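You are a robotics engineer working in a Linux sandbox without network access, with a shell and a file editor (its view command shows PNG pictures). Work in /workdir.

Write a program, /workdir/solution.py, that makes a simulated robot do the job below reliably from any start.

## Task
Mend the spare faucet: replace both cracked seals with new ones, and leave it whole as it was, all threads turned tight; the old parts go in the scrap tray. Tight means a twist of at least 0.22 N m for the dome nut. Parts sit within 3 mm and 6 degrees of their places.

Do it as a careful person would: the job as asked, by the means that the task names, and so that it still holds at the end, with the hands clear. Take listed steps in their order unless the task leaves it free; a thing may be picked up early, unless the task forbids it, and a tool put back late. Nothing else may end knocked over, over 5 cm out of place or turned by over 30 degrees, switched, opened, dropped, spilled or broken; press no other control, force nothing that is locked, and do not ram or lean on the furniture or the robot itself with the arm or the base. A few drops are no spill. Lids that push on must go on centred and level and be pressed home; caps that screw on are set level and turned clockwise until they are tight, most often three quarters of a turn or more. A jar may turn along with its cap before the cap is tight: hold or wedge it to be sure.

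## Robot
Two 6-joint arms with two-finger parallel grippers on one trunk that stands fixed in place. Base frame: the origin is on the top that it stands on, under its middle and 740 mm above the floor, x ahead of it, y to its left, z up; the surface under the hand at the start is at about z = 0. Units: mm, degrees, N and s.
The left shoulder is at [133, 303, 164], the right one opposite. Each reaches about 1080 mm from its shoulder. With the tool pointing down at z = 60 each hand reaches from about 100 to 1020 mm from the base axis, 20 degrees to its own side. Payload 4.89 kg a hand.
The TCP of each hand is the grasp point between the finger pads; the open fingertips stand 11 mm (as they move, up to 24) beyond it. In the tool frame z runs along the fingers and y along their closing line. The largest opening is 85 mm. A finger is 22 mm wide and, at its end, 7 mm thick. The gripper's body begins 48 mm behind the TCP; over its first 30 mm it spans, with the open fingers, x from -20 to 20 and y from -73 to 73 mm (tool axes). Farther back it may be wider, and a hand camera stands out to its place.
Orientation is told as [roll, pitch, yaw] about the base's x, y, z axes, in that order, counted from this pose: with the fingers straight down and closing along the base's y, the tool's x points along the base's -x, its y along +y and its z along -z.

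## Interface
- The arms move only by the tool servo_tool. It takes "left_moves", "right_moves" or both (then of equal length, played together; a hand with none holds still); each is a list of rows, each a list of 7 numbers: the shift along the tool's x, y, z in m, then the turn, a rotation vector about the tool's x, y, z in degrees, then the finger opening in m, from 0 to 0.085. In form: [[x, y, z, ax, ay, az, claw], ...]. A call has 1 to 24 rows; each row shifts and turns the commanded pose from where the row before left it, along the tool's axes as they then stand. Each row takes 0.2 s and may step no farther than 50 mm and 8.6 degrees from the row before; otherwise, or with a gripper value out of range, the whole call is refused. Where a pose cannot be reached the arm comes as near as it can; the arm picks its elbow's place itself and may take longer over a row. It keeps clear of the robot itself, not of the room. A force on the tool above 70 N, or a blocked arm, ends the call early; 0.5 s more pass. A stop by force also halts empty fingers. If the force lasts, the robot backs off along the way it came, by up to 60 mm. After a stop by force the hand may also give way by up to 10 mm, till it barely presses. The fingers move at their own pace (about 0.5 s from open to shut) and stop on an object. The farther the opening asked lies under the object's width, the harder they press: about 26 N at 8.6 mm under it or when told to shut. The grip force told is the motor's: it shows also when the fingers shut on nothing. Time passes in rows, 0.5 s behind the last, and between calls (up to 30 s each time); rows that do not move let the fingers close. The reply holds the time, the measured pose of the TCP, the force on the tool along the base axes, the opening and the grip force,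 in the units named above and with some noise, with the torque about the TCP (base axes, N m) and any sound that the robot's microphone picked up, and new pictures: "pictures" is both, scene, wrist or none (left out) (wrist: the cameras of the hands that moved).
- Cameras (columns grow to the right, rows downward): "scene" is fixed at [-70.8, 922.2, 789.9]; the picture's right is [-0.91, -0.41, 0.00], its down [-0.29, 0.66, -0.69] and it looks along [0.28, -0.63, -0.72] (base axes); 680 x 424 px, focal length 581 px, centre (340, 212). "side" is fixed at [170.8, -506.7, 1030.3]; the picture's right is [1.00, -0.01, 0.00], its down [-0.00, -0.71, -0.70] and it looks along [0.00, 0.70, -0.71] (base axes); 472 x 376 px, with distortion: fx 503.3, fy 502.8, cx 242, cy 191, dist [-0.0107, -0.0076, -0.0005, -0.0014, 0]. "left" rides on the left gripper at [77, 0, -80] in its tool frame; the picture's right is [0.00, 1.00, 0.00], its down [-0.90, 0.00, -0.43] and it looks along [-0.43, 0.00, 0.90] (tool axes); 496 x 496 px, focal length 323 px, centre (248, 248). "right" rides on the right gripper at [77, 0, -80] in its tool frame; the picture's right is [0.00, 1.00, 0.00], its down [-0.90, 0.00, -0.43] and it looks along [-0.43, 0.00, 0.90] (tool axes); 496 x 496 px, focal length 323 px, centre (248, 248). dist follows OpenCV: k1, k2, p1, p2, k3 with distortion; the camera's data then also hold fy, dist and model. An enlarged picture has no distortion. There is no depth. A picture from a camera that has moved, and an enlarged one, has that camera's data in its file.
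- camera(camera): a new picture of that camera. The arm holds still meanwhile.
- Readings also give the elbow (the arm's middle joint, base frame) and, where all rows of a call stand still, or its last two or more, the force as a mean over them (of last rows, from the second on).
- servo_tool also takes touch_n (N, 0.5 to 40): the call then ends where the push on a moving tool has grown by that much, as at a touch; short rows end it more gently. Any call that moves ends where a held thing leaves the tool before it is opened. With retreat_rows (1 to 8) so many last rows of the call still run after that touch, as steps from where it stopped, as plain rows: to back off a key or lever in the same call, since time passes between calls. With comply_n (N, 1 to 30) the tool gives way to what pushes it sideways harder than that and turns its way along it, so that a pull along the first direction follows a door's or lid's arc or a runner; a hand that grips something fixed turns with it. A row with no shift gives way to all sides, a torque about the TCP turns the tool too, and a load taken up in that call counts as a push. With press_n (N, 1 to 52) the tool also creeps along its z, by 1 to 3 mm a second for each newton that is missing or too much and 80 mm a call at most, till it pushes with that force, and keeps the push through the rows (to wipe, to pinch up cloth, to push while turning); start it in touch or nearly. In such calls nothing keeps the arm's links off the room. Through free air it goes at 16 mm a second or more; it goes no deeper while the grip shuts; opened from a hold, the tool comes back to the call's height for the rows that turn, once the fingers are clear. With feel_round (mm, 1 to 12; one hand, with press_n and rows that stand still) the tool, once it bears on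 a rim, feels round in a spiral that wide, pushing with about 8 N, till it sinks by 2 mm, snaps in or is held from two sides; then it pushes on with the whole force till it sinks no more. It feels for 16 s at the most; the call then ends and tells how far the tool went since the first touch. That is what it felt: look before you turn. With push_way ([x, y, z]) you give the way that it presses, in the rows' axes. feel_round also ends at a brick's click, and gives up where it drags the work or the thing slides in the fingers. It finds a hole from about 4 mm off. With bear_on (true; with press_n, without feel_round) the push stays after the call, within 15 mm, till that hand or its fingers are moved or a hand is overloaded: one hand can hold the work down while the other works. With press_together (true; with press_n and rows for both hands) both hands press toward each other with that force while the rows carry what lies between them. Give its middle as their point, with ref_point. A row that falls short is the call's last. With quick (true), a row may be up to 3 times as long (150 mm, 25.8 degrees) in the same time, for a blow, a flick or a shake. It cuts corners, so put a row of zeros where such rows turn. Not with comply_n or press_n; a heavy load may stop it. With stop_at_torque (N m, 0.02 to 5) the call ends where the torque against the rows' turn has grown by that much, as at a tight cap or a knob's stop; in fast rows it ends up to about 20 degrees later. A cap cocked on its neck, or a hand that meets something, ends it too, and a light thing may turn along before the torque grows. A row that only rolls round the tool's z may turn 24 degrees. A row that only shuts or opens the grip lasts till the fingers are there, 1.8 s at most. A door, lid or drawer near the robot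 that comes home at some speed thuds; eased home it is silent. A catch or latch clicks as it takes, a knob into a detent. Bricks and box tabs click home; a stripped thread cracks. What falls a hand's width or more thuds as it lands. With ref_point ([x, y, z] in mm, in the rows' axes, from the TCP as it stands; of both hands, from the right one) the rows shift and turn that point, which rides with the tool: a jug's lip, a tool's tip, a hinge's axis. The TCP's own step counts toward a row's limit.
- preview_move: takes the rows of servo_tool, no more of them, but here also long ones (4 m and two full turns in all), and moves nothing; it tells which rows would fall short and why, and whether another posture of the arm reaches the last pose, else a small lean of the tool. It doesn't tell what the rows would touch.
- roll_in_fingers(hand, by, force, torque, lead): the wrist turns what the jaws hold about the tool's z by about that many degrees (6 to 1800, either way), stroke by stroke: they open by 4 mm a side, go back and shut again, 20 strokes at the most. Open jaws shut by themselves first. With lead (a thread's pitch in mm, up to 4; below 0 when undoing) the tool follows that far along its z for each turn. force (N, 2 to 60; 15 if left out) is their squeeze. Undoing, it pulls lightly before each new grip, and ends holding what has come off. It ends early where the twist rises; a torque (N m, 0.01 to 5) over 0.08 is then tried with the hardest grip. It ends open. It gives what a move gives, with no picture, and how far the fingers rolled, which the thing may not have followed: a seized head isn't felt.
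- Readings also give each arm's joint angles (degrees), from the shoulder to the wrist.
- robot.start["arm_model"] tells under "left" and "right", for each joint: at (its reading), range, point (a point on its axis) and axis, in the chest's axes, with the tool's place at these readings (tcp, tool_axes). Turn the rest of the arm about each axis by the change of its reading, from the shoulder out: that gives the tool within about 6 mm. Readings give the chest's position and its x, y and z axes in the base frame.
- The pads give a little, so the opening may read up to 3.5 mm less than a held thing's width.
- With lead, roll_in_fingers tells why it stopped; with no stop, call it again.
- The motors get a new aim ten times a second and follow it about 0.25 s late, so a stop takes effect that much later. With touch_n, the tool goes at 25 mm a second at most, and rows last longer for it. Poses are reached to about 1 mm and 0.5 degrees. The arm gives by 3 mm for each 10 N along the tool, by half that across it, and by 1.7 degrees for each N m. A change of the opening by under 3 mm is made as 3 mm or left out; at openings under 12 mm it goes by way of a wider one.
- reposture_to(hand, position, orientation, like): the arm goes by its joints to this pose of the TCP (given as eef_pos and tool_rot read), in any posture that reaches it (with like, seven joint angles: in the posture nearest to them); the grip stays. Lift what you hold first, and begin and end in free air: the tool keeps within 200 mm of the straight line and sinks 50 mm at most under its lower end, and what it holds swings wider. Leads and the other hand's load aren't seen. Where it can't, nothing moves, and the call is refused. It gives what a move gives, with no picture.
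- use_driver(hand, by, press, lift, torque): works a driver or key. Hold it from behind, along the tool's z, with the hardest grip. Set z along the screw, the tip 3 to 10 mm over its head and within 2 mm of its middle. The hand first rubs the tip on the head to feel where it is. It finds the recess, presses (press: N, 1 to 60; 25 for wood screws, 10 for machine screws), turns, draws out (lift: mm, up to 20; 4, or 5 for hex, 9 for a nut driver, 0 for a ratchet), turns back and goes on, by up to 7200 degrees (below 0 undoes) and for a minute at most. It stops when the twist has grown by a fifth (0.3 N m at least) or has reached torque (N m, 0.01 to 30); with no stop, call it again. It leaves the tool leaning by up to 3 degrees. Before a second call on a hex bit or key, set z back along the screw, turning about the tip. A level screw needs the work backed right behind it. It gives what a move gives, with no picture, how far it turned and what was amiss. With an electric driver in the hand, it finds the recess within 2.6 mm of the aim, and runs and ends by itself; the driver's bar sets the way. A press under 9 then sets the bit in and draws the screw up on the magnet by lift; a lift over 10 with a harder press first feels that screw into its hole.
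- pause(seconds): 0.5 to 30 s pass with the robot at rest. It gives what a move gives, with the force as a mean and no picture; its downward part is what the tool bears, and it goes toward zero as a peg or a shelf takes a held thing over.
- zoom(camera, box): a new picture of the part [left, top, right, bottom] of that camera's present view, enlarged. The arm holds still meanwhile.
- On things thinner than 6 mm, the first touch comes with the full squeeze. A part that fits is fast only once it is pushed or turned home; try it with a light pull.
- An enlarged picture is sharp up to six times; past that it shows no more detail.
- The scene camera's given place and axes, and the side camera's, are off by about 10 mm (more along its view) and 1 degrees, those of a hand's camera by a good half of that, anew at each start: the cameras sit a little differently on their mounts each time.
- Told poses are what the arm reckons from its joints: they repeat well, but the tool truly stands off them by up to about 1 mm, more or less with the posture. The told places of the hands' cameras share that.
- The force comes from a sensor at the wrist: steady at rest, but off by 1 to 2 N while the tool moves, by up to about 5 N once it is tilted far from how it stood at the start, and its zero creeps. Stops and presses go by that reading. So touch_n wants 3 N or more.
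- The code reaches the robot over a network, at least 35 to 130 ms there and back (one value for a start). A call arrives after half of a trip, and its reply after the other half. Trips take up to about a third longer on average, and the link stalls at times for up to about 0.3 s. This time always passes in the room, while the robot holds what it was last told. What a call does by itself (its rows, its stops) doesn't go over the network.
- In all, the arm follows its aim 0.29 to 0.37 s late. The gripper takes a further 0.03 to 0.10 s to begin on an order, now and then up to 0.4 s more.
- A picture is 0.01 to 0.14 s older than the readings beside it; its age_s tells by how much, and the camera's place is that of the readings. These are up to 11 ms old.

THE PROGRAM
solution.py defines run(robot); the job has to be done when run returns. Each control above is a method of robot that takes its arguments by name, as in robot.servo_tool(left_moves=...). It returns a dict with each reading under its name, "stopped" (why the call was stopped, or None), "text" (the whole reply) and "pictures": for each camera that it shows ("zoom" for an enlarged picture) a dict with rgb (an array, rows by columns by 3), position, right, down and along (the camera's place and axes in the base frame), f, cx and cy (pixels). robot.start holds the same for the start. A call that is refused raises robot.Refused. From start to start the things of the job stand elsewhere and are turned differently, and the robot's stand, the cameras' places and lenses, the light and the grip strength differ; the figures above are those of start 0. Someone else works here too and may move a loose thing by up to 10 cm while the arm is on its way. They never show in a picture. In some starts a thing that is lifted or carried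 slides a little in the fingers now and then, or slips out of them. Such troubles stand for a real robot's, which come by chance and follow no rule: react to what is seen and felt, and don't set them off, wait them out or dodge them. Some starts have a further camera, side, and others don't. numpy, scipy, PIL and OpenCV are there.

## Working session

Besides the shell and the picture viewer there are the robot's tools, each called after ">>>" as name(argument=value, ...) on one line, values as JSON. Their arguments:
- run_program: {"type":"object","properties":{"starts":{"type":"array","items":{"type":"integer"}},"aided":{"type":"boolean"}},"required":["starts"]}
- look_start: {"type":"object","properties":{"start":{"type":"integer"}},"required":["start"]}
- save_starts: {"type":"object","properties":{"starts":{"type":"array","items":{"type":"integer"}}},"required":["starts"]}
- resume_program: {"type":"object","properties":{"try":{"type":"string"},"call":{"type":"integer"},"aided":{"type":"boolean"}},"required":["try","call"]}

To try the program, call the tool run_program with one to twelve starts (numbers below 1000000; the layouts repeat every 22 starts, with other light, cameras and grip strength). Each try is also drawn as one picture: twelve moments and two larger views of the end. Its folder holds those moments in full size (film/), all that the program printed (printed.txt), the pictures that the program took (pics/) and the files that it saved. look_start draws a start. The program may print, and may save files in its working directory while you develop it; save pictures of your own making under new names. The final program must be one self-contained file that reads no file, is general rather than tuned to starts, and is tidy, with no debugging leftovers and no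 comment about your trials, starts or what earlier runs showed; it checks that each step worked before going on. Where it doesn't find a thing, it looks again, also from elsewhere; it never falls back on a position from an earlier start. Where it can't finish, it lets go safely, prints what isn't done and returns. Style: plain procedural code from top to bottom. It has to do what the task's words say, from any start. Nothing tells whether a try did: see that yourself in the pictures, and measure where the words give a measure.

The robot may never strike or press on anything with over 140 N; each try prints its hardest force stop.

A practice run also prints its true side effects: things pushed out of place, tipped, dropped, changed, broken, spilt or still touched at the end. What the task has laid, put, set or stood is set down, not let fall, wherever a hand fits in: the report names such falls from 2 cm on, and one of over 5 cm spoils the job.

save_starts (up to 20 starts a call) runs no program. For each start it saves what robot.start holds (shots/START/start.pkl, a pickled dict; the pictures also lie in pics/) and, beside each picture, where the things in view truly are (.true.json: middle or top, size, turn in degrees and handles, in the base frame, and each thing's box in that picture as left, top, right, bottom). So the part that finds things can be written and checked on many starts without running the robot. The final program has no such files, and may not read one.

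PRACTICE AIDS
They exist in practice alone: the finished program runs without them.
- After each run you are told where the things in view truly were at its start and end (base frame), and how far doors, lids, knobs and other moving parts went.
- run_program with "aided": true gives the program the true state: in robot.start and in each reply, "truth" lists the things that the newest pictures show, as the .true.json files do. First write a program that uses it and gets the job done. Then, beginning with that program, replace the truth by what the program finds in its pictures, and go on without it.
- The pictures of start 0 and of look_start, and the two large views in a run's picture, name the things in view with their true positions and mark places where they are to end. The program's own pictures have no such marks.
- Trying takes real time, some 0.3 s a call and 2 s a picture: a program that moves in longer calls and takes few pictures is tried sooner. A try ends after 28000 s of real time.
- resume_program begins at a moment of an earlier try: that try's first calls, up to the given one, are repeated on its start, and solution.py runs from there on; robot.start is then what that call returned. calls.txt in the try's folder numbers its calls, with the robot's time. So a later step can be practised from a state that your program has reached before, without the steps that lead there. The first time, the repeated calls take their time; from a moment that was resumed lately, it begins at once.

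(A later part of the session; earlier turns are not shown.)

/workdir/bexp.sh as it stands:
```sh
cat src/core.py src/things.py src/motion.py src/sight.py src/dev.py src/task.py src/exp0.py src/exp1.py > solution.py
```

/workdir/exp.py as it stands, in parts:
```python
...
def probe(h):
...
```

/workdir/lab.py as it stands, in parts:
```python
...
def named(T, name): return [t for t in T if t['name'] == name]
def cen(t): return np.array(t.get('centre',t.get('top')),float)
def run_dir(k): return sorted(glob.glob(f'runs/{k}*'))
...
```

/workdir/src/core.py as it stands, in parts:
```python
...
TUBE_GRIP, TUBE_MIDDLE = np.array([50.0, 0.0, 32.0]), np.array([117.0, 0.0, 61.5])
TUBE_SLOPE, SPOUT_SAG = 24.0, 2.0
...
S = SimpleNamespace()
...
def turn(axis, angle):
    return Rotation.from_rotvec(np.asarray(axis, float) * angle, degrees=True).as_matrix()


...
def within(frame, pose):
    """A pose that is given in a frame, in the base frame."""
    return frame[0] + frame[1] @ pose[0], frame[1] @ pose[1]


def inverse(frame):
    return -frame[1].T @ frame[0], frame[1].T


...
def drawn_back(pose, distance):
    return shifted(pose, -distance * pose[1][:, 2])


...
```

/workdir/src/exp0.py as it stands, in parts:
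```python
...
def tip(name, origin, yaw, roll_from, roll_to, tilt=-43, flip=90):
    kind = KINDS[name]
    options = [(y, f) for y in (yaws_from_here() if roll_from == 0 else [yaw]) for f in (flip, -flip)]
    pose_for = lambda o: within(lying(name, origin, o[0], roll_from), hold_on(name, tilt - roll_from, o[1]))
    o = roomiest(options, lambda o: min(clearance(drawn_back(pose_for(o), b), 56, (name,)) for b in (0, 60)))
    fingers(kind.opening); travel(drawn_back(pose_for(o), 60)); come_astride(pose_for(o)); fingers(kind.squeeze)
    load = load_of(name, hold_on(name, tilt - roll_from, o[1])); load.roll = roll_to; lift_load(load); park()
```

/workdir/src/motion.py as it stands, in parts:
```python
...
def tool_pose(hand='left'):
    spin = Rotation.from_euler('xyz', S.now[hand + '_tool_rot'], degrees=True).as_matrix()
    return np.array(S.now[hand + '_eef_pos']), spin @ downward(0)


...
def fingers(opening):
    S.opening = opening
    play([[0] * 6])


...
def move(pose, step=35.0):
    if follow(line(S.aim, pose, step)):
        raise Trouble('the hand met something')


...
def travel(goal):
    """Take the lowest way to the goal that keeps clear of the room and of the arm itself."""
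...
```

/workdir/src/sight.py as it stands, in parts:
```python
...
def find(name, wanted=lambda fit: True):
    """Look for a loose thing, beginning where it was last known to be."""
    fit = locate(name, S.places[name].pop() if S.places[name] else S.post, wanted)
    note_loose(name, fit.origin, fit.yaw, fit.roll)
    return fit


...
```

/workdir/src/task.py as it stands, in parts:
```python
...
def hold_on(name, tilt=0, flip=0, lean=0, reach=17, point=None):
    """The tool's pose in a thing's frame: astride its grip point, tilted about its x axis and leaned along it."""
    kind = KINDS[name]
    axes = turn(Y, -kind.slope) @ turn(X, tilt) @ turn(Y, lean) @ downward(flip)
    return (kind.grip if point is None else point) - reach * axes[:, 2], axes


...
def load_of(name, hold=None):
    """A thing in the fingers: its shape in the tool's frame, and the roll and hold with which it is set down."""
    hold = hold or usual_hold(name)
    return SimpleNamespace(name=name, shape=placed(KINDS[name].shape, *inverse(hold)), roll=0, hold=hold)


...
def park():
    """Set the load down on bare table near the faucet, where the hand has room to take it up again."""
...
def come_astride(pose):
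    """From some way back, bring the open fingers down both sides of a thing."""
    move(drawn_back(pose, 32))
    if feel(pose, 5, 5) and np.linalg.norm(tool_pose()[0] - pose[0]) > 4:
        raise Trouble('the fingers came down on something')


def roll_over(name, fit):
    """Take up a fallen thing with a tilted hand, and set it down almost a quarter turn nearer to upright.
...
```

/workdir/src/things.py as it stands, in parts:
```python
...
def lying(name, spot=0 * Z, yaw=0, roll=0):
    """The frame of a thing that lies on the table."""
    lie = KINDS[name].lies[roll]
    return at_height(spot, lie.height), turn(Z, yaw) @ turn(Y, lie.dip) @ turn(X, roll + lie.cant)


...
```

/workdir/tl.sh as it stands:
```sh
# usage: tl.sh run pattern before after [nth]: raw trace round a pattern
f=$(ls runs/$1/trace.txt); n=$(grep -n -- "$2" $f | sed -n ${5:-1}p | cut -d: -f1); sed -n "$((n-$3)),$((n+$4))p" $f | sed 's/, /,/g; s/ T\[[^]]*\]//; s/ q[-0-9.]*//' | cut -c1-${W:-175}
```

```bash
cd /workdir && grep "^# " runs/077_start147/trace.txt | grep -v "# view\|sight" | sed -n '/== take the spout off 0/,$p' | sed 's/\.00//g; s/, /,/g' | cut -c1-170
```

```text
# == take the spout off 0 341.20
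# park spout [385.0,745.0,0.0] -30
# laid at -0.88
# == drop 122 0 372
# located spout [384.3,744.8,0.0] 330.09 0 0.67 [TRUE,[452,707,28],-30,13]
# again spout [-0.1,0.3,0.0] 0.52 1
# TROUBLE the spout is not in the fingers [435.0,717.2,74.7]
# == drop 122 1 405.10
# spout [-69,22] 53 0.22
# fallen [0.27,[288.8,427.3,38.4],[116.2,-3.6,90.0]] [TRUE,[451,707,28],-29,13]
# located spout [381.6,742.9,0.0] 331.26 0 0.68 [TRUE,[451,707,28],-29,13]
# == drop 128 0 456.20
# located spout [381.6,743.0,0.0] 331.05 0 0.69 [TRUE,[451,707,28],-29,13]
# again spout [-0.5,0.1,0.0] 0.53 1
# TROUBLE the spout is not in the fingers [295.7,484.8,169.2]
# == drop 128 1 496.40
# spout [-48,22] 50 0.32
# fallen None [TRUE,[313,446,38],-13,101]
# located spout [45.3,557.0,0.0] 358.89 94 0.30 [TRUE,[313,446,38],-13,101]
# == drop 135 0 763.40
# located spout [89.1,572.4,0.0] 331.42 94 0.34 [TRUE,[313,446,38],-13,101]
# TROUBLE there is no room for the hand [206.3,533.7,229.5]
# == drop 135 1 1182.40
# spout [-49,22] 56 0.31
# fallen [0.40,[255.5,497.6,62.8],[-10.3,19.5,98.4]] [TRUE,[313,446,38],-13,101]
# fallen close 0.42 [256.7,498.1,70.1] [-11.6,17.5,105.0] [TRUE,[313,446,38],-13,101]
# park spout [385.0,745.0,0.0] 30
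# laid at -0.40
# == drop 145 0 1249.70
# located spout [386.3,745.1,0.0] 28.93 94 0.39 [TRUE,[468,745,17],29,94]
# roll over [32,0,28.93,0]
# park spout [532.1,679.8,0.0] 60
# laid at 0.84
# located spout [516.1,695.7,0.0] 58.26 94 0.36 [TRUE,[588,736,17],58,94]
# roll over [32,-15,58.26,0]
# park spout [370.0,719.0,0.0] 30
# laid at 13.37
# located spout [148.0,1014.6,0.0] 110.89 -94 0.31 [TRUE,[476,714,17],42,94]
# roll over [0,0,110.89,0]
# TROUBLE the spout is not in the fingers [99.4,1050.9,35.9]
# == drop 145 1 1514.90
# spout [-69,2] 59 0.22
# fallen [0.30,[292.0,453.5,51.1],[63.1,6.2,-91.1]] [TRUE,[476,714,17],42,94]
# fallen close 0.30 [290.3,446.6,27.1] [64.2,5.7,-75.2] [TRUE,[476,714,17],42,94]
# located spout [-4.1,1093.8,0.0] 160.28 -94 0.38 [TRUE,[476,714,17],42,94]
# == drop 125 0 1573.80
# located spout [-3.8,1137.1,0.0] 171.13 -94 0.40 [TRUE,[476,714,17],42,94]
# TROUBLE there is no room for the hand [282.8,1083.8,245.0]
# == drop 125 1 1590.80
# spout [-64,2] 56 0.21
# fallen [0.27,[289.0,428.2,62.1],[116.2,6.8,88.2]] [TRUE,[476,714,17],42,94]
# located spout [-0.4,1144.5,0.0] 12.24 94 0.37 [TRUE,[476,714,17],42,94]
# == drop 140 0 1645.70
# located spout [-22.4,1113.8,0.0] 336.23 -94 0.38 [TRUE,[476,714,17],42,94]
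# roll over [-15,15,336.23,0]
# TROUBLE the hand met something on its way [249.4,1107.0,242.2]
# == drop 140 1 1663
# spout [-69,22] 53 0.22
# fallen [0.30,[292.0,453.7,51.7],[63.1,6.0,-93.5]] [TRUE,[476,714,17],42,94]
# fallen close 0.30 [296.6,451.2,52.8] [65.9,7.4,-97.9] [TRUE,[476,714,17],42,94]
# located spout [-8.2,1152.3,0.0] 9.82 94 0.37 [TRUE,[476,714,17],42,94]
```

```bash
cd /workdir && grep "^# " runs/077_start143/trace.txt | grep -v "# view\|sight" | sed -n '/== take the spout off 0/,$p' | sed 's/\.00//g; s/, /,/g' | cut -c1-150
```

```text
# == take the spout off 0 299.90
# park spout [385.2,844.7,0.0] -30
# TROUBLE the spout is not in the fingers [436.0,817.5,84.1]
# == take the spout off 1 330.10
# spout [-55,2] 53 0.20
# fallen [0.35,[296.3,553.8,47.7],[77.6,23.1,-33.5]] [TRUE,[445,806,28],-32,12]
# fallen close 0.30 [295.3,559.1,56.3] [76.1,33.6,-37.6] [TRUE,[445,806,28],-32,12]
# located spout [378.0,844.8,0.0] 328.54 0 0.64 [TRUE,[445,806,28],-32,12]
# == drop 122 0 389.20
# located spout [378.3,845.2,0.0] 328.40 0 0.66 [TRUE,[445,806,28],-32,12]
# again spout [0.3,-0.0,0.0] 0.43 1
# TROUBLE the spout is not in the fingers [260.0,569.9,162.0]
# == drop 122 1 430.10
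# spout [-85,10] 77 0.62
# fallen None [TRUE,[263,546,110],-84,7]
# park spout [385.2,844.7,0.0] 0
# laid at -3.78
# == drop 128 0 505.80
# located spout [386.8,843.0,0.0] 1.66 0 0.56 [TRUE,[465,846,28],1,12]
# again spout [0.1,0.2,0.0] 0.43 1
# TROUBLE the spout is not in the fingers [265.7,569.9,168.7]
# == drop 128 1 545.90
# spout [-101,2] 56 0.20
# fallen [0.32,[426.6,575.6,30.9],[-119.4,19.8,-5.3]] [TRUE,[394,487,17],-139,94]
# fallen close 0.44 [439.1,567.1,16.4] [-114.1,32.7,6.2] [TRUE,[394,487,17],-139,94]
# park spout [255.2,879.5,0.0] 60
# laid at -10.25
# == drop 135 0 626.90
# located spout [273.4,879.7,0.0] 43.74 -94 0.35 [TRUE,[298,958,17],44,94]
# roll over [32,0,43.74,0]
# park spout [385.2,844.7,0.0] 60
# laid at 10.55
# located spout [387.5,844.4,0.0] 45.37 -94 0.37 [TRUE,[409,924,17],46,94]
# roll over [32,0,45.37,0]
# park spout [439.0,803.3,0.0] 60
# laid at 9.05
# located spout [451.4,802.2,0.0] 48.39 -94 0.33 [TRUE,[469,883,17],48,94]
# roll over [32,0,48.39,0]
# park spout [385.2,844.7,0.0] 120
# laid at 12.55
# located spout [385.1,847.4,0.0] 99.51 -94 0.37 [TRUE,[334,912,17],100,94]
# roll over [32,0,99.51,0]
# park spout [255.2,879.5,0.0] 120
# laid at 6.55
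# located spout [269.7,888.1,0.0] 111.04 -94 0.42 [TRUE,[207,941,17],111,94]
# roll over [32,0,111.04,0]
# park spout [385.2,844.7,0.0] 120
# laid at 7.35
# TROUBLE the spout does not stay upright [404.5,910.8,77.4]
# == drop 135 1 889
# spout [-62,2] 53 0.19
# fallen [0.34,[296.3,555.7,48.4],[77.4,21.5,-33.4]] [TRUE,[346,914,28],123,12]
# fallen close 0.39 [310.7,555.9,-11.5] [75.3,-4.1,-64.4] [TRUE,[346,914,28],123,12]
# TROUBLE there is no room for the hand [191.4,685.1,186.1]
# == drop 135 2 941.60
# spout [61,2] 53 0.18
# fallen None [TRUE,[346,914,28],123,12]
# located spout [390.4,848.7,0.0] 123.50 0 0.59 [TRUE,[346,914,28],123,12]
# == drop 145 0 994.90
# located spout [390.3,848.5,0.0] 123.16 0 0.63 [TRUE,[346,914,28],123,12]
# again spout [-0.2,0.7,0.0] 0.58 1
# TROUBLE the spout is not in the fingers [263.1,578.2,186.2]
# == drop 145 1 1041.80
# spout [-101,2] 56 0.20
# fallen [0.35,[296.8,553.1,51.5],[77.5,26.6,-35.3]] [TRUE,[431,490,17],-121,94]
# fallen close 0.30 [294.5,559.4,55.5] [76.5,33.4,-35.6] [TRUE,[431,490,17],-121,94]
# located spout [504.7,534.2,0.0] 239.43 94 0.40 [TRUE,[431,490,17],-121,94]
# == drop 125 0 1109.90
# located spout [504.7,534.2,0.0] 239.44 94 0.40 [TRUE,[431,490,17],-121,94]
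# roll over [32,0,239.44,0]
# park spout [255.2,879.5,0.0] 90
# laid at 6.14
# located spout [261.9,887.7,0.0] 114.20 94 0.30 [TRUE,[270,969,16],114,94]
# roll over [32,0,114.20,0]
# park spout [385.2,844.7,0.0] 90
# laid at 4.94
# located spout [379.1,841.8,0.0] 110.55 94 0.37 [TRUE,[391,923,17],111,94]
# roll over [32,0,110.55,0]
# park spout [439.0,803.3,0.0] 0
# laid at 10.84
# located spout [440.4,819.2,0.0] 9.84 94 0.35 [TRUE,[518,794,17],10,94]
# roll over [32,0,9.84,0]
# park spout [255.2,879.5,0.0] 30
# laid at 2.84
# located spout [243.9,893.4,0.0] 41 94 0.37 [TRUE,[323,911,17],42,94]
# roll over [32,0,41,0]
# park spout [385.2,844.7,0.0] 30
# laid at 3.04
# TROUBLE the spout does not stay upright [398.4,914.5,69.1]
# == drop 125 1 1397.10
# spout [-101,2] 56 0.20
# fallen [0.26,[295.4,552.2,52.7],[64.8,10.8,-90.6]] [TRUE,[456,878,17],40,94]
# located spout [376.0,860.5,0.0] 40.47 94 0.40 [TRUE,[456,878,17],40,94]
# == drop 140 0 1453.60
# located spout [375.5,860.3,0.0] 40.64 94 0.39 [TRUE,[456,878,17],40,94]
# roll over [32,0,40.64,0]
# park spout [255.2,879.5,0.0] 30
# laid at 7.34
# located spout [252.8,880.9,0.0] 53.37 94 0.32 [TRUE,[327,916,17],54,94]
# roll over [32,0,53.37,0]
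# park spout [385.2,844.7,0.0] 30
# laid at 6.04
# located spout [377.7,855.6,0.0] 44.34 94 0.31 [TRUE,[456,878,17],45,94]
# roll over [32,0,44.34,0]
# park spout [255.2,879.5,0.0] 30
# laid at 9.14
# located spout [247.9,882.6,0.0] 48.42 94 0.34 [TRUE,[325,911,17],49,94]
# roll over [32,0,48.42,0]
# park spout [385.2,844.7,0.0] 0
# laid at 8.44
# located spout [382.7,850.3,0.0] 21.58 94 0.34 [TRUE,[464,841,17],22,94]
# roll over [32,0,21.58,0]
# park spout [255.2,879.5,0.0] 30
# laid at 3.44
# TROUBLE the spout does not stay upright [269.8,950.0,69.7]
# == drop 140 1 1688.80
# spout [-63,2] 56 0.21
# fallen [0.35,[296.4,556.4,45.2],[77.6,19.0,-32.7]] [TRUE,[328,914,17],50,94]
# fallen close 0.35 [292.8,566.9,-3.8] [73.9,3.2,-38.7] [TRUE,[328,914,17],50,94]
# TROUBLE there is no room for the hand [191.1,685.7,185.9]
# == drop 140 2 1746
# spout [61,2] 53 0.18
# fallen None [TRUE,[328,914,17],50,94]
# located spout [251.2,883.8,0.0] 50.03 94 0.41 [TRUE,[328,914,17],50,94]
```

```bash
cd /workdir && grep -h -A3 "^# roll over" runs/06*/trace.txt runs/07[0-4]*/trace.txt | grep -c . ; for r in runs/05[5-9]* runs/06* runs/07[0-4]*; do [ -f $r/trace.txt ] && grep "^# located spout\|^# roll over\|^# laid" $r/trace.txt | grep -A3 "located spout.* -\?94 0" | sed "s/^#/$(basename $r)/; s/\.00//g; s/, /,/g" | cut -c1-130; done | head -40; W=170 sh tl.sh 077_start143 "roll over" 0 18 6
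```

```text
149
060_start0 located spout [375.6,767.3,0.0] 333.02 94 0.34 [TRUE,[425,695,17],-30,94]
061_start0 located spout [375.0,767.5,0.0] 333.14 94 0.33 [TRUE,[425,695,17],-30,94]
061_start0 roll over [32,-15,333.14,0]
061_start0 laid at 4.75
061_start0 located spout [344.1,831.9,0.0] 0.66 0 0.70 [TRUE,[424,832,28],0,13]
068_start119 located spout [548.8,604.6,0.0] 97.71 94 0.32 [TRUE,[577,681,17],98,94]
068_start119 located spout [548.6,603.7,0.0] 98.18 94 0.35 [TRUE,[577,681,17],98,94]
068_start119 roll over [0,0,98.18,0]
068_start119 laid at -0.08
068_start119 located spout [449.1,857.3,0.0] 22.18 94 0.40 [TRUE,[529,848,17],22,94]
068_start119 roll over [32,0,22.18,0]
068_start119 laid at 2.64
068_start119 located spout [534.4,708.3,0.0] 51.47 0 0.59 [TRUE,[583,770,28],50,12]
068_start123 located spout [351.0,664.9,0.0] 260.92 -94 0.42 [TRUE,[380,588,17],-99,94]
068_start123 laid at -2.07
068_start123 laid at 0.30
068_start123 located spout [352.0,665.0,0.0] 260.52 -94 0.39 [TRUE,[380,588,17],-99,94]
068_start123 roll over [32,0,260.52,0]
068_start123 laid at 7.44
068_start123 located spout [386.4,839.9,0.0] 27.23 0 0.62 [TRUE,[458,875,28],27,12]
074_start147 located spout [666.8,193.2,0.0] 265.83 94 0.33 [TRUE,[314,435,38],-15,96]
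074_start147 located spout [690.2,198.7,0.0] 267.08 94 0.32 [TRUE,[315,436,38],-14,96]
074_start147 located spout [589.0,141.8,0.0] 41.56 -94 0.36 [TRUE,[315,436,38],-14,96]
074_start147 located spout [393.6,365.9,0.0] 139.36 0 0.39 [TRUE,[315,436,38],-14,96]
074_start147 located spout [34.6,533.9,0.0] 9.92 94 0.32 [TRUE,[315,436,38],-14,96]
# roll over [32,0,239.44,0]
1123.5 p[422.7,540.3,180.8] r[-0.1,-4.6,-45.0] F[0.3,-0.9,-1.2] w42.0/0.1 e[-0.4,0.1,0.3]  
1129.0 p[424.0,539.1,111.0] r[-2.7,21.2,119.5] F[0.9,-0.2,-1.3] w42.0/0.1 e[-0.2,0.6,0.3]  
1132.5 p[424.8,537.1,84.9] r[30.4,4.3,-144.7] F[0.9,-0.2,-1.6] w42.0/0.1 e[-0.5,0.5,0.4]  
1133.4 p[434.0,526.1,60.8] r[30.4,4.3,-144.8] F[0.9,0.1,-1.7] w42.0/0.0 e[-1.0,0.1,0.4]  
1135.5 p[446.0,513.9,33.1] r[30.4,4.3,-144.8] F[0.7,0.2,-0.6] w42.0/0.0 e[-0.0,-0.1,0.2] {'touch_n': 5} 
1137.2 p[445.9,514.0,33.4] r[30.5,4.3,-144.8] F[1.4,0.3,-0.7] w20.9/28.9 e[-0.1,0.0,0.5]  
1138.7 p[445.5,513.5,83.2] r[30.4,4.4,-144.8] F[1.2,0.4,-4.8] w20.9/28.9 e[-0.5,-0.5,0.3]  
# park spout [255.2,879.5,0.0] 90
1146.5 p[259.2,920.1,86.2] r[-51.7,-5.1,93.3] F[3.7,1.0,-5.2] w21.1/29.1 e[-0.4,0.4,-0.4]  
1147.6 p[240.7,932.8,85.8] r[-52.0,-11.4,90.8] F[3.9,1.1,-5.3] w21.1/28.7 e[-0.0,-0.1,-0.1]  
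1148.7 p[240.8,933.3,59.8] r[-52.0,-11.3,90.9] F[3.2,1.4,-4.8] w21.1/28.6 e[0.1,0.4,-0.1]  
1150.1 p[240.6,932.9,43.8] r[-52.0,-11.3,90.8] F[3.2,1.3,-4.7] w21.1/28.3 e[-0.1,-0.0,-0.1] {'touch_n': 4} 
1151.2 p[241.1,932.9,42.9] r[-52.0,-11.3,90.8] F[3.5,1.4,-4.7] w21.1/29.2 e[0.4,-0.0,15.0] {'touch_n': 3} stopped in row 3 (left hand): the force on the tool changed by a
1152.6 p[240.4,933.3,42.0] r[-52.4,-11.1,91.0] F[3.5,1.4,-4.5] w21.1/28.5 e[-0.3,0.4,21.1] {'touch_n': 9} stopped in row 4 (left hand): the force on the tool changed by a
# laid at 6.14
1153.7 p[240.5,933.3,42.1] r[-52.1,-11.6,91.0] F[3.4,1.4,-2.6] w26.4/0.0 e[0.1,0.0,0.1]  
1154.8 p[240.4,933.4,42.0] r[-52.1,-11.6,91.0] F[3.5,1.4,-2.6] w34.3/0.1 e[0.0,0.1,0.0]  
1155.8 p[201.0,926.5,72.2] r[-52.2,-11.7,91.1] F[3.9,1.2,-3.2] w34.3/0.1 e[0.1,-0.2,0.3]  
```

```bash
cd /workdir && cat > src/exp1.py <<'E'


def tell(label):
    T = named(S.robot.camera(camera='left').get('truth', []), 'swivel spout')
    print(label, np.round(tool_pose()[0]).tolist(), [(t['centre'], t['tilt'], t['yaw'], t['foot_top_z']) for t in T])


def release():
    tell('  down')
    width, S.load = S.now['left_gripper_width'], None
    fingers(width + 5)
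    tell('  +5')
    fingers(width + 13)
    tell('  +13')


plain_lift, plain_back = lift_load, back_off
def lift_load(*a):
    plain_lift(*a)
    tell('  lifted')
def back_off(*a):
    plain_back(*a)
    tell('  backed')


def topple():
    fit = find('spout')
    print('found', fit.roll)
    if fit.roll == 0:
        tip('spout', fit.origin, fit.yaw, 0, 94, -45, 0)
        fit = find('spout')
        print('found', fit.roll)
    roll_over('spout', fit)


JOB = JOB[:10] + (('topple', topple),) * 3
E
sh bexp.sh
```

```text
(no output)
```

>>> run_program(starts=[148], aided=true)

```text
start 148: the program ran to its end; ended at 556 s after 338 calls; force stops 0; side effects: none; picture: runs/078_start148/film.png
truly, at the start (base frame, mm): seal middle [323.0, 191.0, 5.0], turned 120.0 degrees; swivel spout middle [226.0, 455.0, 89.0], turned -114.0 degrees; seal middle [162.0, 50.0, 5.0], turned 6.0 degrees; dome nut middle [255.0, 520.0, 115.0], turned -90.0 degrees; cracked seal middle [255.0, 520.0, 97.0], turned -90.0 degrees; fix scrap top [181.0, 221.0, 4.0], turned 165.0 degrees; spares block middle [250.0, 45.0, 10.0], turned -90.0 degrees; vent cap middle [315.0, -175.0, 8.0], turned -90.0 degrees; leaflet middle [550.0, 307.0, 133.0], turned -77.0 degrees; scrap tray middle [181.0, 221.0, 11.0], turned 165.0 degrees; seedling pot middle [240.0, -215.0, 24.0], turned -90.0 degrees; seedling pot middle [313.0, -255.0, 24.0], turned -90.0 degrees
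truly, at the end (base frame, mm): seal middle [323.0, 191.0, 5.0], turned 120.0 degrees; swivel spout middle [463.0, 740.0, 28.0], turned 4.0 degrees; seal middle [162.0, 50.0, 5.0], turned 6.0 degrees; dome nut middle [429.0, 620.0, 14.0], turned -48.0 degrees; cracked seal middle [255.0, 520.0, 49.0], turned -71.0 degrees; cracked seal middle [201.0, 210.0, 9.0], turned -21.0 degrees; fix scrap top [181.0, 221.0, 4.0], turned 165.0 degrees; seedling pot middle [313.0, -335.0, 24.0], turned -90.0 degrees; seedling pot middle [313.0, -255.0, 24.0], turned -90.0 degrees; pot deck middle [435.0, -325.0, 13.0], turned -90.0 degrees; seedling pot middle [240.0, -375.0, 24.0], turned -90.0 degrees; leaflet middle [550.0, 307.0, 133.0], turned -77.0 degrees; seedling pot middle [240.0, -295.0, 24.0], turned -90.0 degrees; leaflet middle [630.0, -500.0, 133.0], turned -90.0 degrees
 -45.0, [46.0, 129.0])]
  down [207.0, 209.0, 34.0] [([305.0, 469.0, 87.0], 2, -46.0, [46.0, 129.0])]
  +5 [207.0, 209.0, 34.0] [([305.0, 469.0, 87.0], 2, -46.0, [46.0, 129.0])]
  +13 [207.0, 209.0, 35.0] [([305.0, 469.0, 87.0], 2, -46.0, [46.0, 129.0])]
  backed [216.0, 206.0, 83.0] [([305.0, 469.0, 87.0], 2, -46.0, [46.0, 129.0])]
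  down [442.0, 747.0, 33.0] [([463.0, 747.0, 28.0], 12, 0.0, [-31.0, 87.0])]
  +5 [442.0, 747.0, 33.0] [([463.0, 747.0, 28.0], 13, 0.0, [-31.0, 87.0])]
  +13 [442.0, 747.0, 33.0] [([463.0, 747.0, 28.0], 13, 0.0, [-31.0, 87.0])]
  backed [453.0, 749.0, 82.0] [([463.0, 747.0, 28.0], 13, 0.0, [-31.0, 87.0])]
found 0
Trying to topple: the spout is not in the fingers
  down [433.0, 772.0, 36.0] [([463.0, 741.0, 28.0], 13, 3.0, [-32.0, 87.0])]
  +5 [433.0, 772.0, 36.0] [([463.0, 739.0, 28.0], 13, 5.0, [-31.0, 87.0])]
  +13 [433.0, 772.0, 36.0] [([463.0, 737.0, 28.0], 14, 6.0, [-32.0, 88.0])]
  backed [416.0, 806.0, 70.0] [([463.0, 740.0, 28.0], 12, 4.0, [-31.0, 86.0])]
found 0
Trying to topple: the spout is not in the fingers
  down [399.0, 679.0, 36.0] [([463.0, 740.0, 28.0], 12, 4.0, [-31.0, 86.0])]
  +5 [399.0, 679.0, 37.0] [([463.0, 740.0, 28.0], 12, 4.0, [-31.0, 86.0])]
  +13 [399.0, 679.0, 37.0] [([463.0, 740.0, 28.0], 12, 4.0, [-31.0, 86.0])]
  backed [435.0, 686.0, 70.0] [([463.0, 740.0, 28.0], 12, 4.0, [-31.0, 86.0])]
found 0
Trying to topple: the spout is not in the fingers
  down [398.0, 679.0, 37.0] [([463.0, 740.0, 28.0], 12, 4.0, [-31.0, 86.0])]
  +5 [398.0, 679.0, 37.0] [([463.0, 740.0, 28.0], 12, 4.0, [-31.0, 86.0])]
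  +13 [398.0, 679.0, 37.0] [([463.0, 740.0, 28.0], 12, 4.0, [-31.0, 86.0])]
  backed [434.0, 686.0, 70.0] [([463.0, 740.0, 28.0], 12, 4.0, [-31.0, 86.0])]
found 0
Trying to topple: the spout is not in the fingers
  down [398.0, 678.0, 37.0] [([463.0, 740.0, 28.0], 12, 4.0, [-31.0, 86.0])]
  +5 [398.0, 678.0, 37.0] [([463.0, 740.0, 28.0], 12, 4.0, [-31.0, 86.0])]
  +13 [398.0, 678.0, 37.0] [([463.0, 740.0, 28.0], 12, 4.0, [-31.0, 86.0])]
  backed [435.0, 686.0, 70.0] [([463.0, 740.0, 28.0], 12, 4.0, [-31.0, 86.0])]
found 0
Trying to topple: the spout is not in the fingers
  down [411.0, 684.0, 37.0] [([463.0, 740.0, 28.0], 12, 4.0, [-31.0, 86.0])]
  +5 [411.0, 684.0, 37.0] [([463.0, 740.0, 28.0], 12, 4.0, [-31.0, 86.0])]
  +13 [411.0, 684.0, 37.0] [([463.0, 740.0, 28.0], 12, 4.0, [-31.0, 86.0])]
  backed [445.0, 700.0, 70.0] [([463.0, 740.0, 28.0], 12, 4.0, [-31.0, 86.0])]
Not done: topple; topple; topple
```

```bash
cd /workdir && W=190 sh tl.sh 078_start148 "TROUBLE" 5 0 1;  W=190 sh tl.sh 078_start148 "TROUBLE" 5 0 2
```

```text
390.4 p[446.8,706.5,180.6] r[0.1,-4.5,89.7] F[-0.1,1.5,-0.3] w42.4/0.1 e[0.3,0.1,0.1]  
394.5 p[412.8,813.0,77.0] r[-46.9,-11.7,15.7] F[-0.5,-1.0,-2.3] w42.0/0.1 e[0.5,0.8,-0.1]  
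395.4 p[421.7,794.1,58.5] r[-46.9,-11.6,15.6] F[0.1,-0.2,-1.5] w42.0/0.1 e[0.2,0.6,0.1]  
397.6 p[432.7,772.4,36.4] r[-46.9,-11.6,15.7] F[0.3,-0.8,-2.1] w42.0/0.0 e[0.6,0.2,-0.6] {'touch_n': 5} 
398.7 p[432.8,772.3,36.1] r[-47.1,-11.5,15.7] F[0.2,-0.6,-2.7] w0.0/27.6 e[0.7,0.1,-0.9]  stopped in row 1 (left hand): the held thing left the tool; the comman
# TROUBLE the spout is not in the fingers [432.8,772.3,36.1]
428.1 p[443.3,690.8,88.6] r[-40.1,8.9,-67.0] F[0.7,1.1,-1.0] w42.0/0.0 e[-0.6,0.4,0.3]  
429.9 p[441.9,688.1,77.0] r[-47.1,-11.7,-89.1] F[0.1,0.9,-1.7] w42.0/0.0 e[-0.3,0.1,-0.1]  
430.8 p[421.3,683.9,58.1] r[-47.1,-11.6,-89.0] F[0.5,2.6,-1.4] w42.0/0.1 e[-0.5,-0.0,-0.3]  
432.9 p[398.7,679.1,37.5] r[-47.1,-11.6,-89.1] F[0.0,2.3,-1.5] w42.0/0.1 e[0.2,-0.1,0.5] {'touch_n': 5} 
434.7 p[398.7,679.2,36.3] r[-47.1,-11.6,-89.1] F[-0.2,2.3,-1.8] w0.0/31.6 e[0.2,-0.0,-0.7]  
# TROUBLE the spout is not in the fingers [398.7,679.2,36.3]
```

```bash
cd /workdir && cat > src/exp1.py <<'E'


S.talk = False
def tell(label):
    if S.talk:
        T = named(S.robot.camera(camera='left').get('truth', []), 'swivel spout')
        print(label, np.round(tool_pose()[0]).tolist(), [(t['centre'], t['tilt'], t['yaw']) for t in T])


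def release():
    tell('  down')
    width, S.load = S.now['left_gripper_width'], None
    fingers(width + 5)
    tell('  +5')
    fingers(width + 13)
    tell('  +13')


plain_lift, plain_back = lift_load, back_off
def lift_load(*a):
    plain_lift(*a)
    tell('  lifted')
def back_off(*a):
    plain_back(*a)
    tell('  backed')


def lay_on_side(fit, side):
    hold = hold_on('spout', -30 * side, 0, 0, 10)
    pose = within(lying('spout', fit.origin, fit.yaw), hold)
    fingers(36); travel(drawn_back(pose, 60)); come_astride(pose); fingers(0)
    load = load_of('spout', hold); load.roll = 94 * side; load.hold = hold_on('spout', -49 * side, 0, 0, 10)
    lift_load(load); park()


def topple(side):
    S.talk = False
    fit = find('spout')
    if fit.roll == 0:
        lay_on_side(fit, side)
        fit = find('spout')
    print('found', fit.roll)
    S.talk = True
    roll_over('spout', fit)


JOB = JOB[:10] + (('topple', lambda: topple(1)), ('topple', lambda: topple(-1)), ('topple', lambda: topple(1)))
E
sh bexp.sh
```

```text
(no output)
```

>>> run_program(starts=[148], aided=true)

```text
start 148: the program ran to its end; ended at 563 s after 316 calls; force stops 0; side effects: none; picture: runs/079_start148/film.png
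truly, at the start (base frame, mm): seal middle [323.0, 191.0, 5.0], turned 120.0 degrees; swivel spout middle [226.0, 455.0, 89.0], turned -114.0 degrees; seal middle [162.0, 50.0, 5.0], turned 6.0 degrees; dome nut middle [255.0, 520.0, 115.0], turned -90.0 degrees; cracked seal middle [255.0, 520.0, 97.0], turned -90.0 degrees; fix scrap top [181.0, 221.0, 4.0], turned 165.0 degrees; spares block middle [250.0, 45.0, 10.0], turned -90.0 degrees; vent cap middle [315.0, -175.0, 8.0], turned -90.0 degrees; leaflet middle [550.0, 307.0, 133.0], turned -77.0 degrees; scrap tray middle [181.0, 221.0, 11.0], turned 165.0 degrees; seedling pot middle [240.0, -215.0, 24.0], turned -90.0 degrees; seedling pot middle [313.0, -255.0, 24.0], turned -90.0 degrees
truly, at the end (base frame, mm): seal middle [323.0, 191.0, 5.0], turned 120.0 degrees; swivel spout middle [464.0, 725.0, 17.0], turned -24.0 degrees; seal middle [162.0, 50.0, 5.0], turned 6.0 degrees; dome nut middle [429.0, 621.0, 14.0], turned -49.0 degrees; cracked seal middle [255.0, 520.0, 49.0], turned -72.0 degrees; cracked seal middle [200.0, 211.0, 9.0], turned -23.0 degrees; fix scrap top [181.0, 221.0, 4.0], turned 165.0 degrees; seedling pot middle [313.0, -335.0, 24.0], turned -90.0 degrees; seedling pot middle [313.0, -255.0, 24.0], turned -90.0 degrees; pot deck middle [435.0, -325.0, 13.0], turned -90.0 degrees; seedling pot middle [240.0, -375.0, 24.0], turned -90.0 degrees; seedling pot middle [240.0, -295.0, 24.0], turned -90.0 degrees; leaflet middle [630.0, -500.0, 133.0], turned -90.0 degrees
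found 94
  lifted [285.0, 831.0, 82.0] [([297.0, 851.0, 65.0], 92, 57.0)]
  down [452.0, 757.0, 49.0] [([468.0, 740.0, 49.0], 11, -10.0)]
  +5 [452.0, 757.0, 49.0] [([463.0, 722.0, 17.0], 94, -19.0)]
  +13 [452.0, 757.0, 49.0] [([463.0, 722.0, 17.0], 94, -19.0)]
  backed [466.0, 794.0, 80.0] [([463.0, 722.0, 17.0], 94, -19.0)]
found 94
  lifted [439.0, 730.0, 82.0] [([461.0, 720.0, 66.0], 92, -26.0)]
  down [484.0, 809.0, 38.0] [([499.0, 786.0, 33.0], 50, -26.0)]
  +5 [484.0, 809.0, 38.0] [([494.0, 775.0, 17.0], 96, -25.0)]
  +13 [484.0, 809.0, 38.0] [([494.0, 776.0, 17.0], 94, -25.0)]
  backed [497.0, 846.0, 68.0] [([494.0, 776.0, 17.0], 94, -25.0)]
found 94
  lifted [471.0, 786.0, 83.0] [([492.0, 774.0, 66.0], 92, -33.0)]
  down [453.0, 757.0, 36.0] [([469.0, 731.0, 30.0], 58, -27.0)]
  +5 [453.0, 757.0, 36.0] [([464.0, 725.0, 17.0], 96, -24.0)]
  +13 [453.0, 757.0, 36.0] [([464.0, 725.0, 17.0], 94, -24.0)]
  backed [467.0, 794.0, 66.0] [([464.0, 725.0, 17.0], 94, -24.0)]
The faucet is mended.
```

```bash
cd /workdir && grep -n -A16 "roll over" runs/079_start148/trace.txt | sed -n 19,36p | sed 's/, /,/g; s/ q[-0-9.]*//' | cut -c1-170; python3 - <<'E'
import re
s=open('/workdir/src/exp1.py').read()
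s=s.replace("def lay_on_side","""plain_travel, plain_feel = travel, feel
def travel(*a):
    plain_travel(*a)
    if S.load: tell('  travelled')
def feel(*a):
    r = plain_feel(*a)
    if S.load: tell('  felt %s' % r)
    return r


def lay_on_side""").replace("    tell('  +5')\n","").replace("    tell('  +13')\n","").replace("    tell('  down')\n","")
open('/workdir/src/exp1.py','w').write(s)
E
sh bexp.sh
```

```text
351:# roll over [32,0,340.50,0]
352-492.2 p[447.7,689.2,159.8] r[-0.2,-4.4,75.0] F[0.2,1.8,-0.6] T[-0.24,0.02,0.0] w42.4/0.1 e[-0.6,-0.4,-0.3]  
353-496.5 p[421.3,705.3,84.6] r[30.6,4.1,-43.8] F[0.1,1.5,0.1] T[-0.17,0.01,-0.05] w42.4/0.1 e[-0.1,-0.1,0.1]  
354-497.5 p[429.8,716.7,60.1] r[30.5,4.1,-43.7] F[-0.5,2.6,-0.5] T[-0.29,-0.1,-0.14] w42.4/0.0 e[-0.1,-0.2,-0.3]  
355-499.6 p[439.6,729.9,33.1] r[30.5,4.0,-43.7] F[-0.5,1.0,0.9] T[-0.2,-0.05,-0.08] w42.4/0.1 e[-0.1,-0.2,0.2] {'touch_n': 5} 
356-500.9 p[439.5,729.9,33.1] r[30.9,3.9,-43.6] F[0.0,2.1,3.0] T[-0.15,-0.07,-0.1] w20.8/38.7 e[-0.2,-0.2,0.2]  
357-502.5 p[439.3,730.1,82.0] r[30.6,4.0,-43.6] F[-0.7,1.0,-2.5] T[-0.08,-0.04,-0.1] w20.8/39.1 e[-0.4,0.0,-0.9]  
358-# park spout [429.5,823.2,0.0] -30
359-509.3 p[483.1,808.7,85.2] r[-51.8,-11.5,-29.2] F[0.3,-0.8,-5.0] T[-0.21,0.14,-0.13] w20.8/38.5 e[0.1,-0.3,-0.7]  
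360-510.4 p[483.0,808.5,59.4] r[-51.8,-11.5,-29.2] F[0.0,-0.5,-4.7] T[-0.19,0.1,-0.08] w20.8/38.8 e[-0.0,-0.5,-0.5]  
361-512.2 p[483.3,808.8,44.0] r[-51.8,-11.5,-29.2] F[0.6,-0.4,-4.4] T[-0.17,0.15,-0.14] w20.8/39.0 e[0.3,-0.2,0.1] {'touch_n': 4} 
362-514.0 p[483.5,808.8,37.6] r[-51.7,-11.5,-29.2] F[0.4,0.2,-5.4] T[-0.32,0.16,-0.09] w20.8/38.9 e[0.5,-0.2,9.7] {'touch_n': 3} stopped in row 6 (left hand): the force o
363-# laid at 1.74
364-515.2 p[483.5,808.9,37.6] r[-51.7,-11.5,-29.2] F[0.7,-0.1,-3.2] T[-0.3,0.14,-0.14] w26.5/0.2 e[0.0,0.1,0.0]  
365-516.4 p[483.5,808.9,37.6] r[-51.7,-11.5,-29.2] F[0.2,-0.5,-2.9] T[-0.31,0.11,-0.1] w34.4/0.0 e[0.0,0.1,0.0]  
366-517.6 p[496.9,845.9,67.9] r[-51.7,-11.5,-29.2] F[0.6,-0.3,-2.4] T[-0.27,0.11,-0.16] w34.4/0.1 e[-0.3,-0.2,-0.1]  
367-# == topple 0 517.60
--
```

>>> run_program(starts=[148], aided=true)

```text
start 148: the program ran to its end; ended at 556 s after 314 calls; force stops 0; side effects: none; picture: runs/080_start148/film.png
truly, at the start (base frame, mm): seal middle [323.0, 191.0, 5.0], turned 120.0 degrees; swivel spout middle [226.0, 455.0, 89.0], turned -114.0 degrees; seal middle [162.0, 50.0, 5.0], turned 6.0 degrees; dome nut middle [255.0, 520.0, 115.0], turned -90.0 degrees; cracked seal middle [255.0, 520.0, 97.0], turned -90.0 degrees; fix scrap top [181.0, 221.0, 4.0], turned 165.0 degrees; spares block middle [250.0, 45.0, 10.0], turned -90.0 degrees; vent cap middle [315.0, -175.0, 8.0], turned -90.0 degrees; leaflet middle [550.0, 307.0, 133.0], turned -77.0 degrees; scrap tray middle [181.0, 221.0, 11.0], turned 165.0 degrees; seedling pot middle [240.0, -215.0, 24.0], turned -90.0 degrees; seedling pot middle [313.0, -255.0, 24.0], turned -90.0 degrees
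truly, at the end (base frame, mm): seal middle [323.0, 191.0, 5.0], turned 120.0 degrees; swivel spout middle [463.0, 737.0, 17.0], turned 6.0 degrees; seal middle [162.0, 50.0, 5.0], turned 6.0 degrees; dome nut middle [428.0, 620.0, 14.0], turned -50.0 degrees; cracked seal middle [255.0, 520.0, 49.0], turned -71.0 degrees; cracked seal middle [202.0, 209.0, 9.0], turned -25.0 degrees; fix scrap top [181.0, 221.0, 4.0], turned 165.0 degrees; seedling pot middle [313.0, -335.0, 24.0], turned -90.0 degrees; seedling pot middle [313.0, -255.0, 24.0], turned -90.0 degrees; pot deck middle [435.0, -325.0, 13.0], turned -90.0 degrees; seedling pot middle [240.0, -375.0, 24.0], turned -90.0 degrees; seedling pot middle [240.0, -295.0, 24.0], turned -90.0 degrees; leaflet middle [630.0, -500.0, 133.0], turned -90.0 degrees
found 94
  lifted [285.0, 830.0, 82.0] [([296.0, 851.0, 66.0], 92, 61.0)]
  travelled [454.0, 757.0, 87.0] [([471.0, 741.0, 87.0], 10, -11.0)]
  felt True [454.0, 758.0, 48.0] [([471.0, 741.0, 49.0], 10, -11.0)]
  felt True [454.0, 758.0, 48.0] [([471.0, 741.0, 48.0], 9, -11.0)]
  backed [467.0, 795.0, 77.0] [([466.0, 721.0, 17.0], 94, -21.0)]
found 94
  lifted [444.0, 729.0, 82.0] [([465.0, 718.0, 66.0], 92, -29.0)]
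  travelled [483.0, 838.0, 86.0] [([508.0, 821.0, 78.0], 40, -3.0)]
  felt False [483.0, 838.0, 43.0] [([508.0, 821.0, 36.0], 40, -3.0)]
  felt True [483.0, 837.0, 39.0] [([509.0, 820.0, 32.0], 40, -3.0)]
  backed [476.0, 877.0, 70.0] [([506.0, 809.0, 17.0], 94, 0.0)]
found 94
  lifted [481.0, 809.0, 82.0] [([505.0, 806.0, 67.0], 93, -8.0)]
  travelled [438.0, 760.0, 85.0] [([462.0, 747.0, 81.0], 57, 5.0)]
  felt False [438.0, 760.0, 44.0] [([462.0, 748.0, 39.0], 57, 5.0)]
  felt True [438.0, 760.0, 37.0] [([462.0, 747.0, 33.0], 57, 5.0)]
  backed [432.0, 799.0, 67.0] [([463.0, 737.0, 17.0], 94, 6.0)]
The faucet is mended.
```

```bash
cd /workdir && python3 - <<'E'
s=open('/workdir/src/exp1.py').read()
s=s[:s.index('def topple(side)')]+'''def probe(side, reach, tilt, point=None):
    S.talk = False
    fit = find('spout')
    if fit.roll == 0:
        lay_on_side(fit, side)
        fit = find('spout')
    side = np.sign(fit.roll)
    hold = hold_on('spout', side * tilt - fit.roll, 0, 0, reach, point)
    pose = within(lying('spout', fit.origin, fit.yaw, fit.roll), hold)
    fingers(34); travel(drawn_back(pose, 60)); come_astride(pose); fingers(0)
    load = load_of('spout', hold); load.roll = fit.roll
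    lift_load(load)
    print('reach', reach, 'tilt', tilt, 'side', side, 'yaw', round(fit.yaw), S.now['left_gripper_width'])
    frame = within(S.aim, inverse(hold))
    centre, axis = frame[0] + frame[1] @ TUBE_GRIP, frame[1] @ turn(Y, -TUBE_SLOPE)[:, 0]
    start, out = S.aim, []
    for angle in (0, 30, 55, 80, 40, 0):
        spin = turn(axis, -side * angle)
        move((centre + spin @ (start[0] - centre) + 20 * Z, spin @ start[1]))
        T = named(S.robot.camera(camera='left').get('truth', []), 'swivel spout')
        out.append((angle, T and (T[0]['tilt'], T[0]['yaw'])))
    print(out)
    park()


JOB = JOB[:10] + tuple(('probe', lambda a=a: probe(*a)) for a in ((1, 17, 30), (1, 12, 25), (1, 8, 15), (1, 12, 25, np.array([42., 0, 28])), (1, 12, 25, np.array([65., 0, 36]))))
'''
open('/workdir/src/exp1.py','w').write(s)
E
sh bexp.sh
```

```text
(no output)
```

>>> run_program(starts=[148], aided=true)

```text
start 148: the program ran to its end; ended at 3023 s after 1044 calls; force stops 0; side effects: none; picture: runs/081_start148/film.png
truly, at the start (base frame, mm): seal middle [323.0, 191.0, 5.0], turned 120.0 degrees; swivel spout middle [226.0, 455.0, 89.0], turned -114.0 degrees; seal middle [162.0, 50.0, 5.0], turned 6.0 degrees; dome nut middle [255.0, 520.0, 115.0], turned -90.0 degrees; cracked seal middle [255.0, 520.0, 97.0], turned -90.0 degrees; fix scrap top [181.0, 221.0, 4.0], turned 165.0 degrees; spares block middle [250.0, 45.0, 10.0], turned -90.0 degrees; vent cap middle [315.0, -175.0, 8.0], turned -90.0 degrees; leaflet middle [550.0, 307.0, 133.0], turned -77.0 degrees; scrap tray middle [181.0, 221.0, 11.0], turned 165.0 degrees; seedling pot middle [240.0, -215.0, 24.0], turned -90.0 degrees; seedling pot middle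 [313.0, -255.0, 24.0], turned -90.0 degrees
truly, at the end (base frame, mm): seal middle [323.0, 191.0, 5.0], turned 120.0 degrees; swivel spout middle [426.0, 816.0, 17.0], turned 83.0 degrees; seal middle [162.0, 50.0, 5.0], turned 6.0 degrees; dome nut middle [429.0, 620.0, 14.0], turned -50.0 degrees; cracked seal middle [255.0, 520.0, 49.0], turned -72.0 degrees; cracked seal middle [202.0, 210.0, 9.0], turned -22.0 degrees; fix scrap top [181.0, 221.0, 4.0], turned 165.0 degrees; spares block middle [250.0, 45.0, 10.0], turned -90.0 degrees; scrap tray middle [181.0, 221.0, 11.0], turned 165.0 degrees; seedling pot middle [240.0, -215.0, 24.0], turned -90.0 degrees; vent cap middle [315.0, -175.0, 8.0], turned -90.0 degrees; seedling pot middle [313.0, -335.0, 24.0], turned -90.0 degrees; seedling pot middle [240.0, -295.0, 24.0], turned -90.0 degrees; seedling pot middle [313.0, -255.0, 24.0], turned -90.0 degrees; pot deck middle [435.0, -325.0, 13.0], turned -90.0 degrees; seedling pot middle [240.0, -375.0, 24.0], turned -90.0 degrees
reach 17 tilt 30 side 1 yaw 63 21.2
[(0, (93, 56.0)), (30, (65, 54.0)), (55, (43, 50.0)), (80, (24, 43.0)), (40, (56, 53.0)), (0, (93, 56.0))]
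Trying to probe: the fingers came down on something
reach 12 tilt 25 side 1 yaw 83 21.2
[(0, (92, 76.0)), (30, (64, 74.0)), (55, (41, 69.0)), (80, (24, 62.0)), (40, (55, 72.0)), (0, (92, 75.0))]
reach 8 tilt 15 side 1 yaw 52 20.8
[(0, (93, 45.0)), (30, (64, 43.0)), (55, (42, 38.0)), (80, (24, 31.0)), (40, (55, 42.0)), (0, (93, 45.0))]
Trying to probe: the spout is nowhere to be seen
Trying to probe: the spout is nowhere to be seen
Trying to probe: the spout is nowhere to be seen
Trying to probe: the spout is nowhere to be seen
Trying to probe: the spout is nowhere to be seen
Not done: probe; probe
```

```bash
cd /workdir && grep -A400 "== probe 0" runs/081_start148/trace.txt | grep "^# " | sed -n '/TROUBLE the spout is nowhere/q;p' | tail -5 | cut -c1-200; grep -n "sight spout\|located\|^# ==" runs/081_start148/trace.txt | sed -n '24,40p' | sed 's/\.00//g; s/, /,/g' | cut -c1-190; cat > t15.py <<'E'
from lab import *
import pickle
rows=[]
for run in run_dir('077')+run_dir('079')+run_dir('080')+run_dir('081')+run_dir('068_start119')+run_dir('068_start123')+run_dir('061'):
    K,_=load(run,())
    n=0
    for i,k in enumerate(K):
        T=[t for t in named(k['truth'],'swivel spout') if 90<t['tilt']<97 and cen(t)[2]<19]
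        if not T: continue
        pic=k['picture']; c=cen(T[0])-np.array(pic['position'])
        if c@pic['along']/np.linalg.norm(c)<0.9: continue
        rows.append((run,i,T[0],np.linalg.norm(c))); n+=1
    print(run,n)
pickle.dump(rows,open('side_rows.pkl','wb'))
E
python3 t15.py
```

```text
# view 127 [215.7, -127.7, 298.1]
#   sight spout [[[316.00, 140.00], 114, 0, 0.44, 1, 1], [[307.00, 156.00], 254, 0, 0.33, 1, 1], [[175.00, 30.00], 213, 0, 0.32, 1, 1]]
# view 128 [297.1, 229.9, 182.2]
# view 129 [324.6, 217.0, 180.3]
#   sight spout [[[272.00, 171.00], 148, -94, 0.20, 1, 1], [[271.00, 171.00], 148, -94, 0.20, 1, 1], [[270.00, 147.00], 163, 0, 0.25, 1, 1]]
345:#   sight spout [[[378,745],83,94,0.44,1,1],[[378,745],83,94,0.44,1,1],[[289,580],248,-94,0.42,1,0]]
350:#   sight spout [[[379,751],82,94,0.29,1,1],[[379,752],82,94,0.29,1,1],[[376,735],84,94,0.21,1,1]]
355:#   sight spout [[[381,751],84,94,0.28,1,1],[[385,761],83,94,0.19,1,1],[[403,754],92,94,0.16,1,1]]
358:#   sight spout [[[382,488],48,94,0.33,1,1],[[382,488],48,94,0.33,1,1],[[590,576],201,0,0.36,1,1]]
363:#   sight spout [[[392,522],262,-94,0.13,1,0],[[392,522],262,-94,0.13,1,0],[[392,522],262,-94,0.13,1,0]]
368:#   sight spout [[[409,529],307,94,0.12,1,0],[[402,527],280,0,0.15,1,0],[[405,513],280,0,0.14,1,0]]
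371:#   sight spout [[[379,751],83,94,0.38,1,1],[[379,751],83,94,0.38,1,1],[[471,893],265,94,0.36,1,1]]
377:#   sight spout [[[379,752],83,94,0.28,1,1],[[379,752],83,94,0.28,1,1],[[384,723],36,-94,0.18,1,1]]
381:#   sight spout [[[125,988],152,94,0.26,1,1],[[171,954],105,-94,0.26,1,1],[[143,931],357,0,0.32,1,1]]
384:#   sight spout [[[293,570],296,94,0.29,1,0],[[293,447],63,-94,0.28,1,0],[[303,543],290,94,0.27,1,0]]
387:#   sight spout [[[296,646],275,0,0.51,1,0],[[302,439],86,0,0.49,1,0],[[304,446],87,0,0.47,1,1]]
393:#   sight spout [[[284,480],114,94,0.26,1,0],[[288,496],116,94,0.24,1,0],[[304,476],96,0,0.29,1,0]]
400:#   sight spout [[[295,629],293,94,0.18,1,0],[[290,600],242,-94,0.18,1,0],[[296,599],293,94,0.17,1,0]]
405:#   sight spout [[[291,642],242,-94,0.19,1,0],[[293,641],268,0,0.23,1,0],[[297,626],266,0,0.23,1,0]]
409:#   sight spout [[[299,659],271,0,0.53,1,0],[[302,430],89,0,0.46,1,0],[[306,460],91,0,0.46,1,0]]
415:#   sight spout [[[287,687],270,0,0.20,1,0],[[291,700],268,0,0.20,1,0],[[284,600],245,-94,0.15,1,0]]
421:#   sight spout [[[284,492],115,94,0.25,1,0],[[284,492],116,94,0.25,1,0],[[295,484],66,-94,0.23,1,0]]
runs/077_start143 69
runs/077_start147 16
runs/079_start148 10
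runs/080_start148 10
runs/081_start148 41
runs/068_start119 18
runs/068_start123 9
runs/061_start0 3
```

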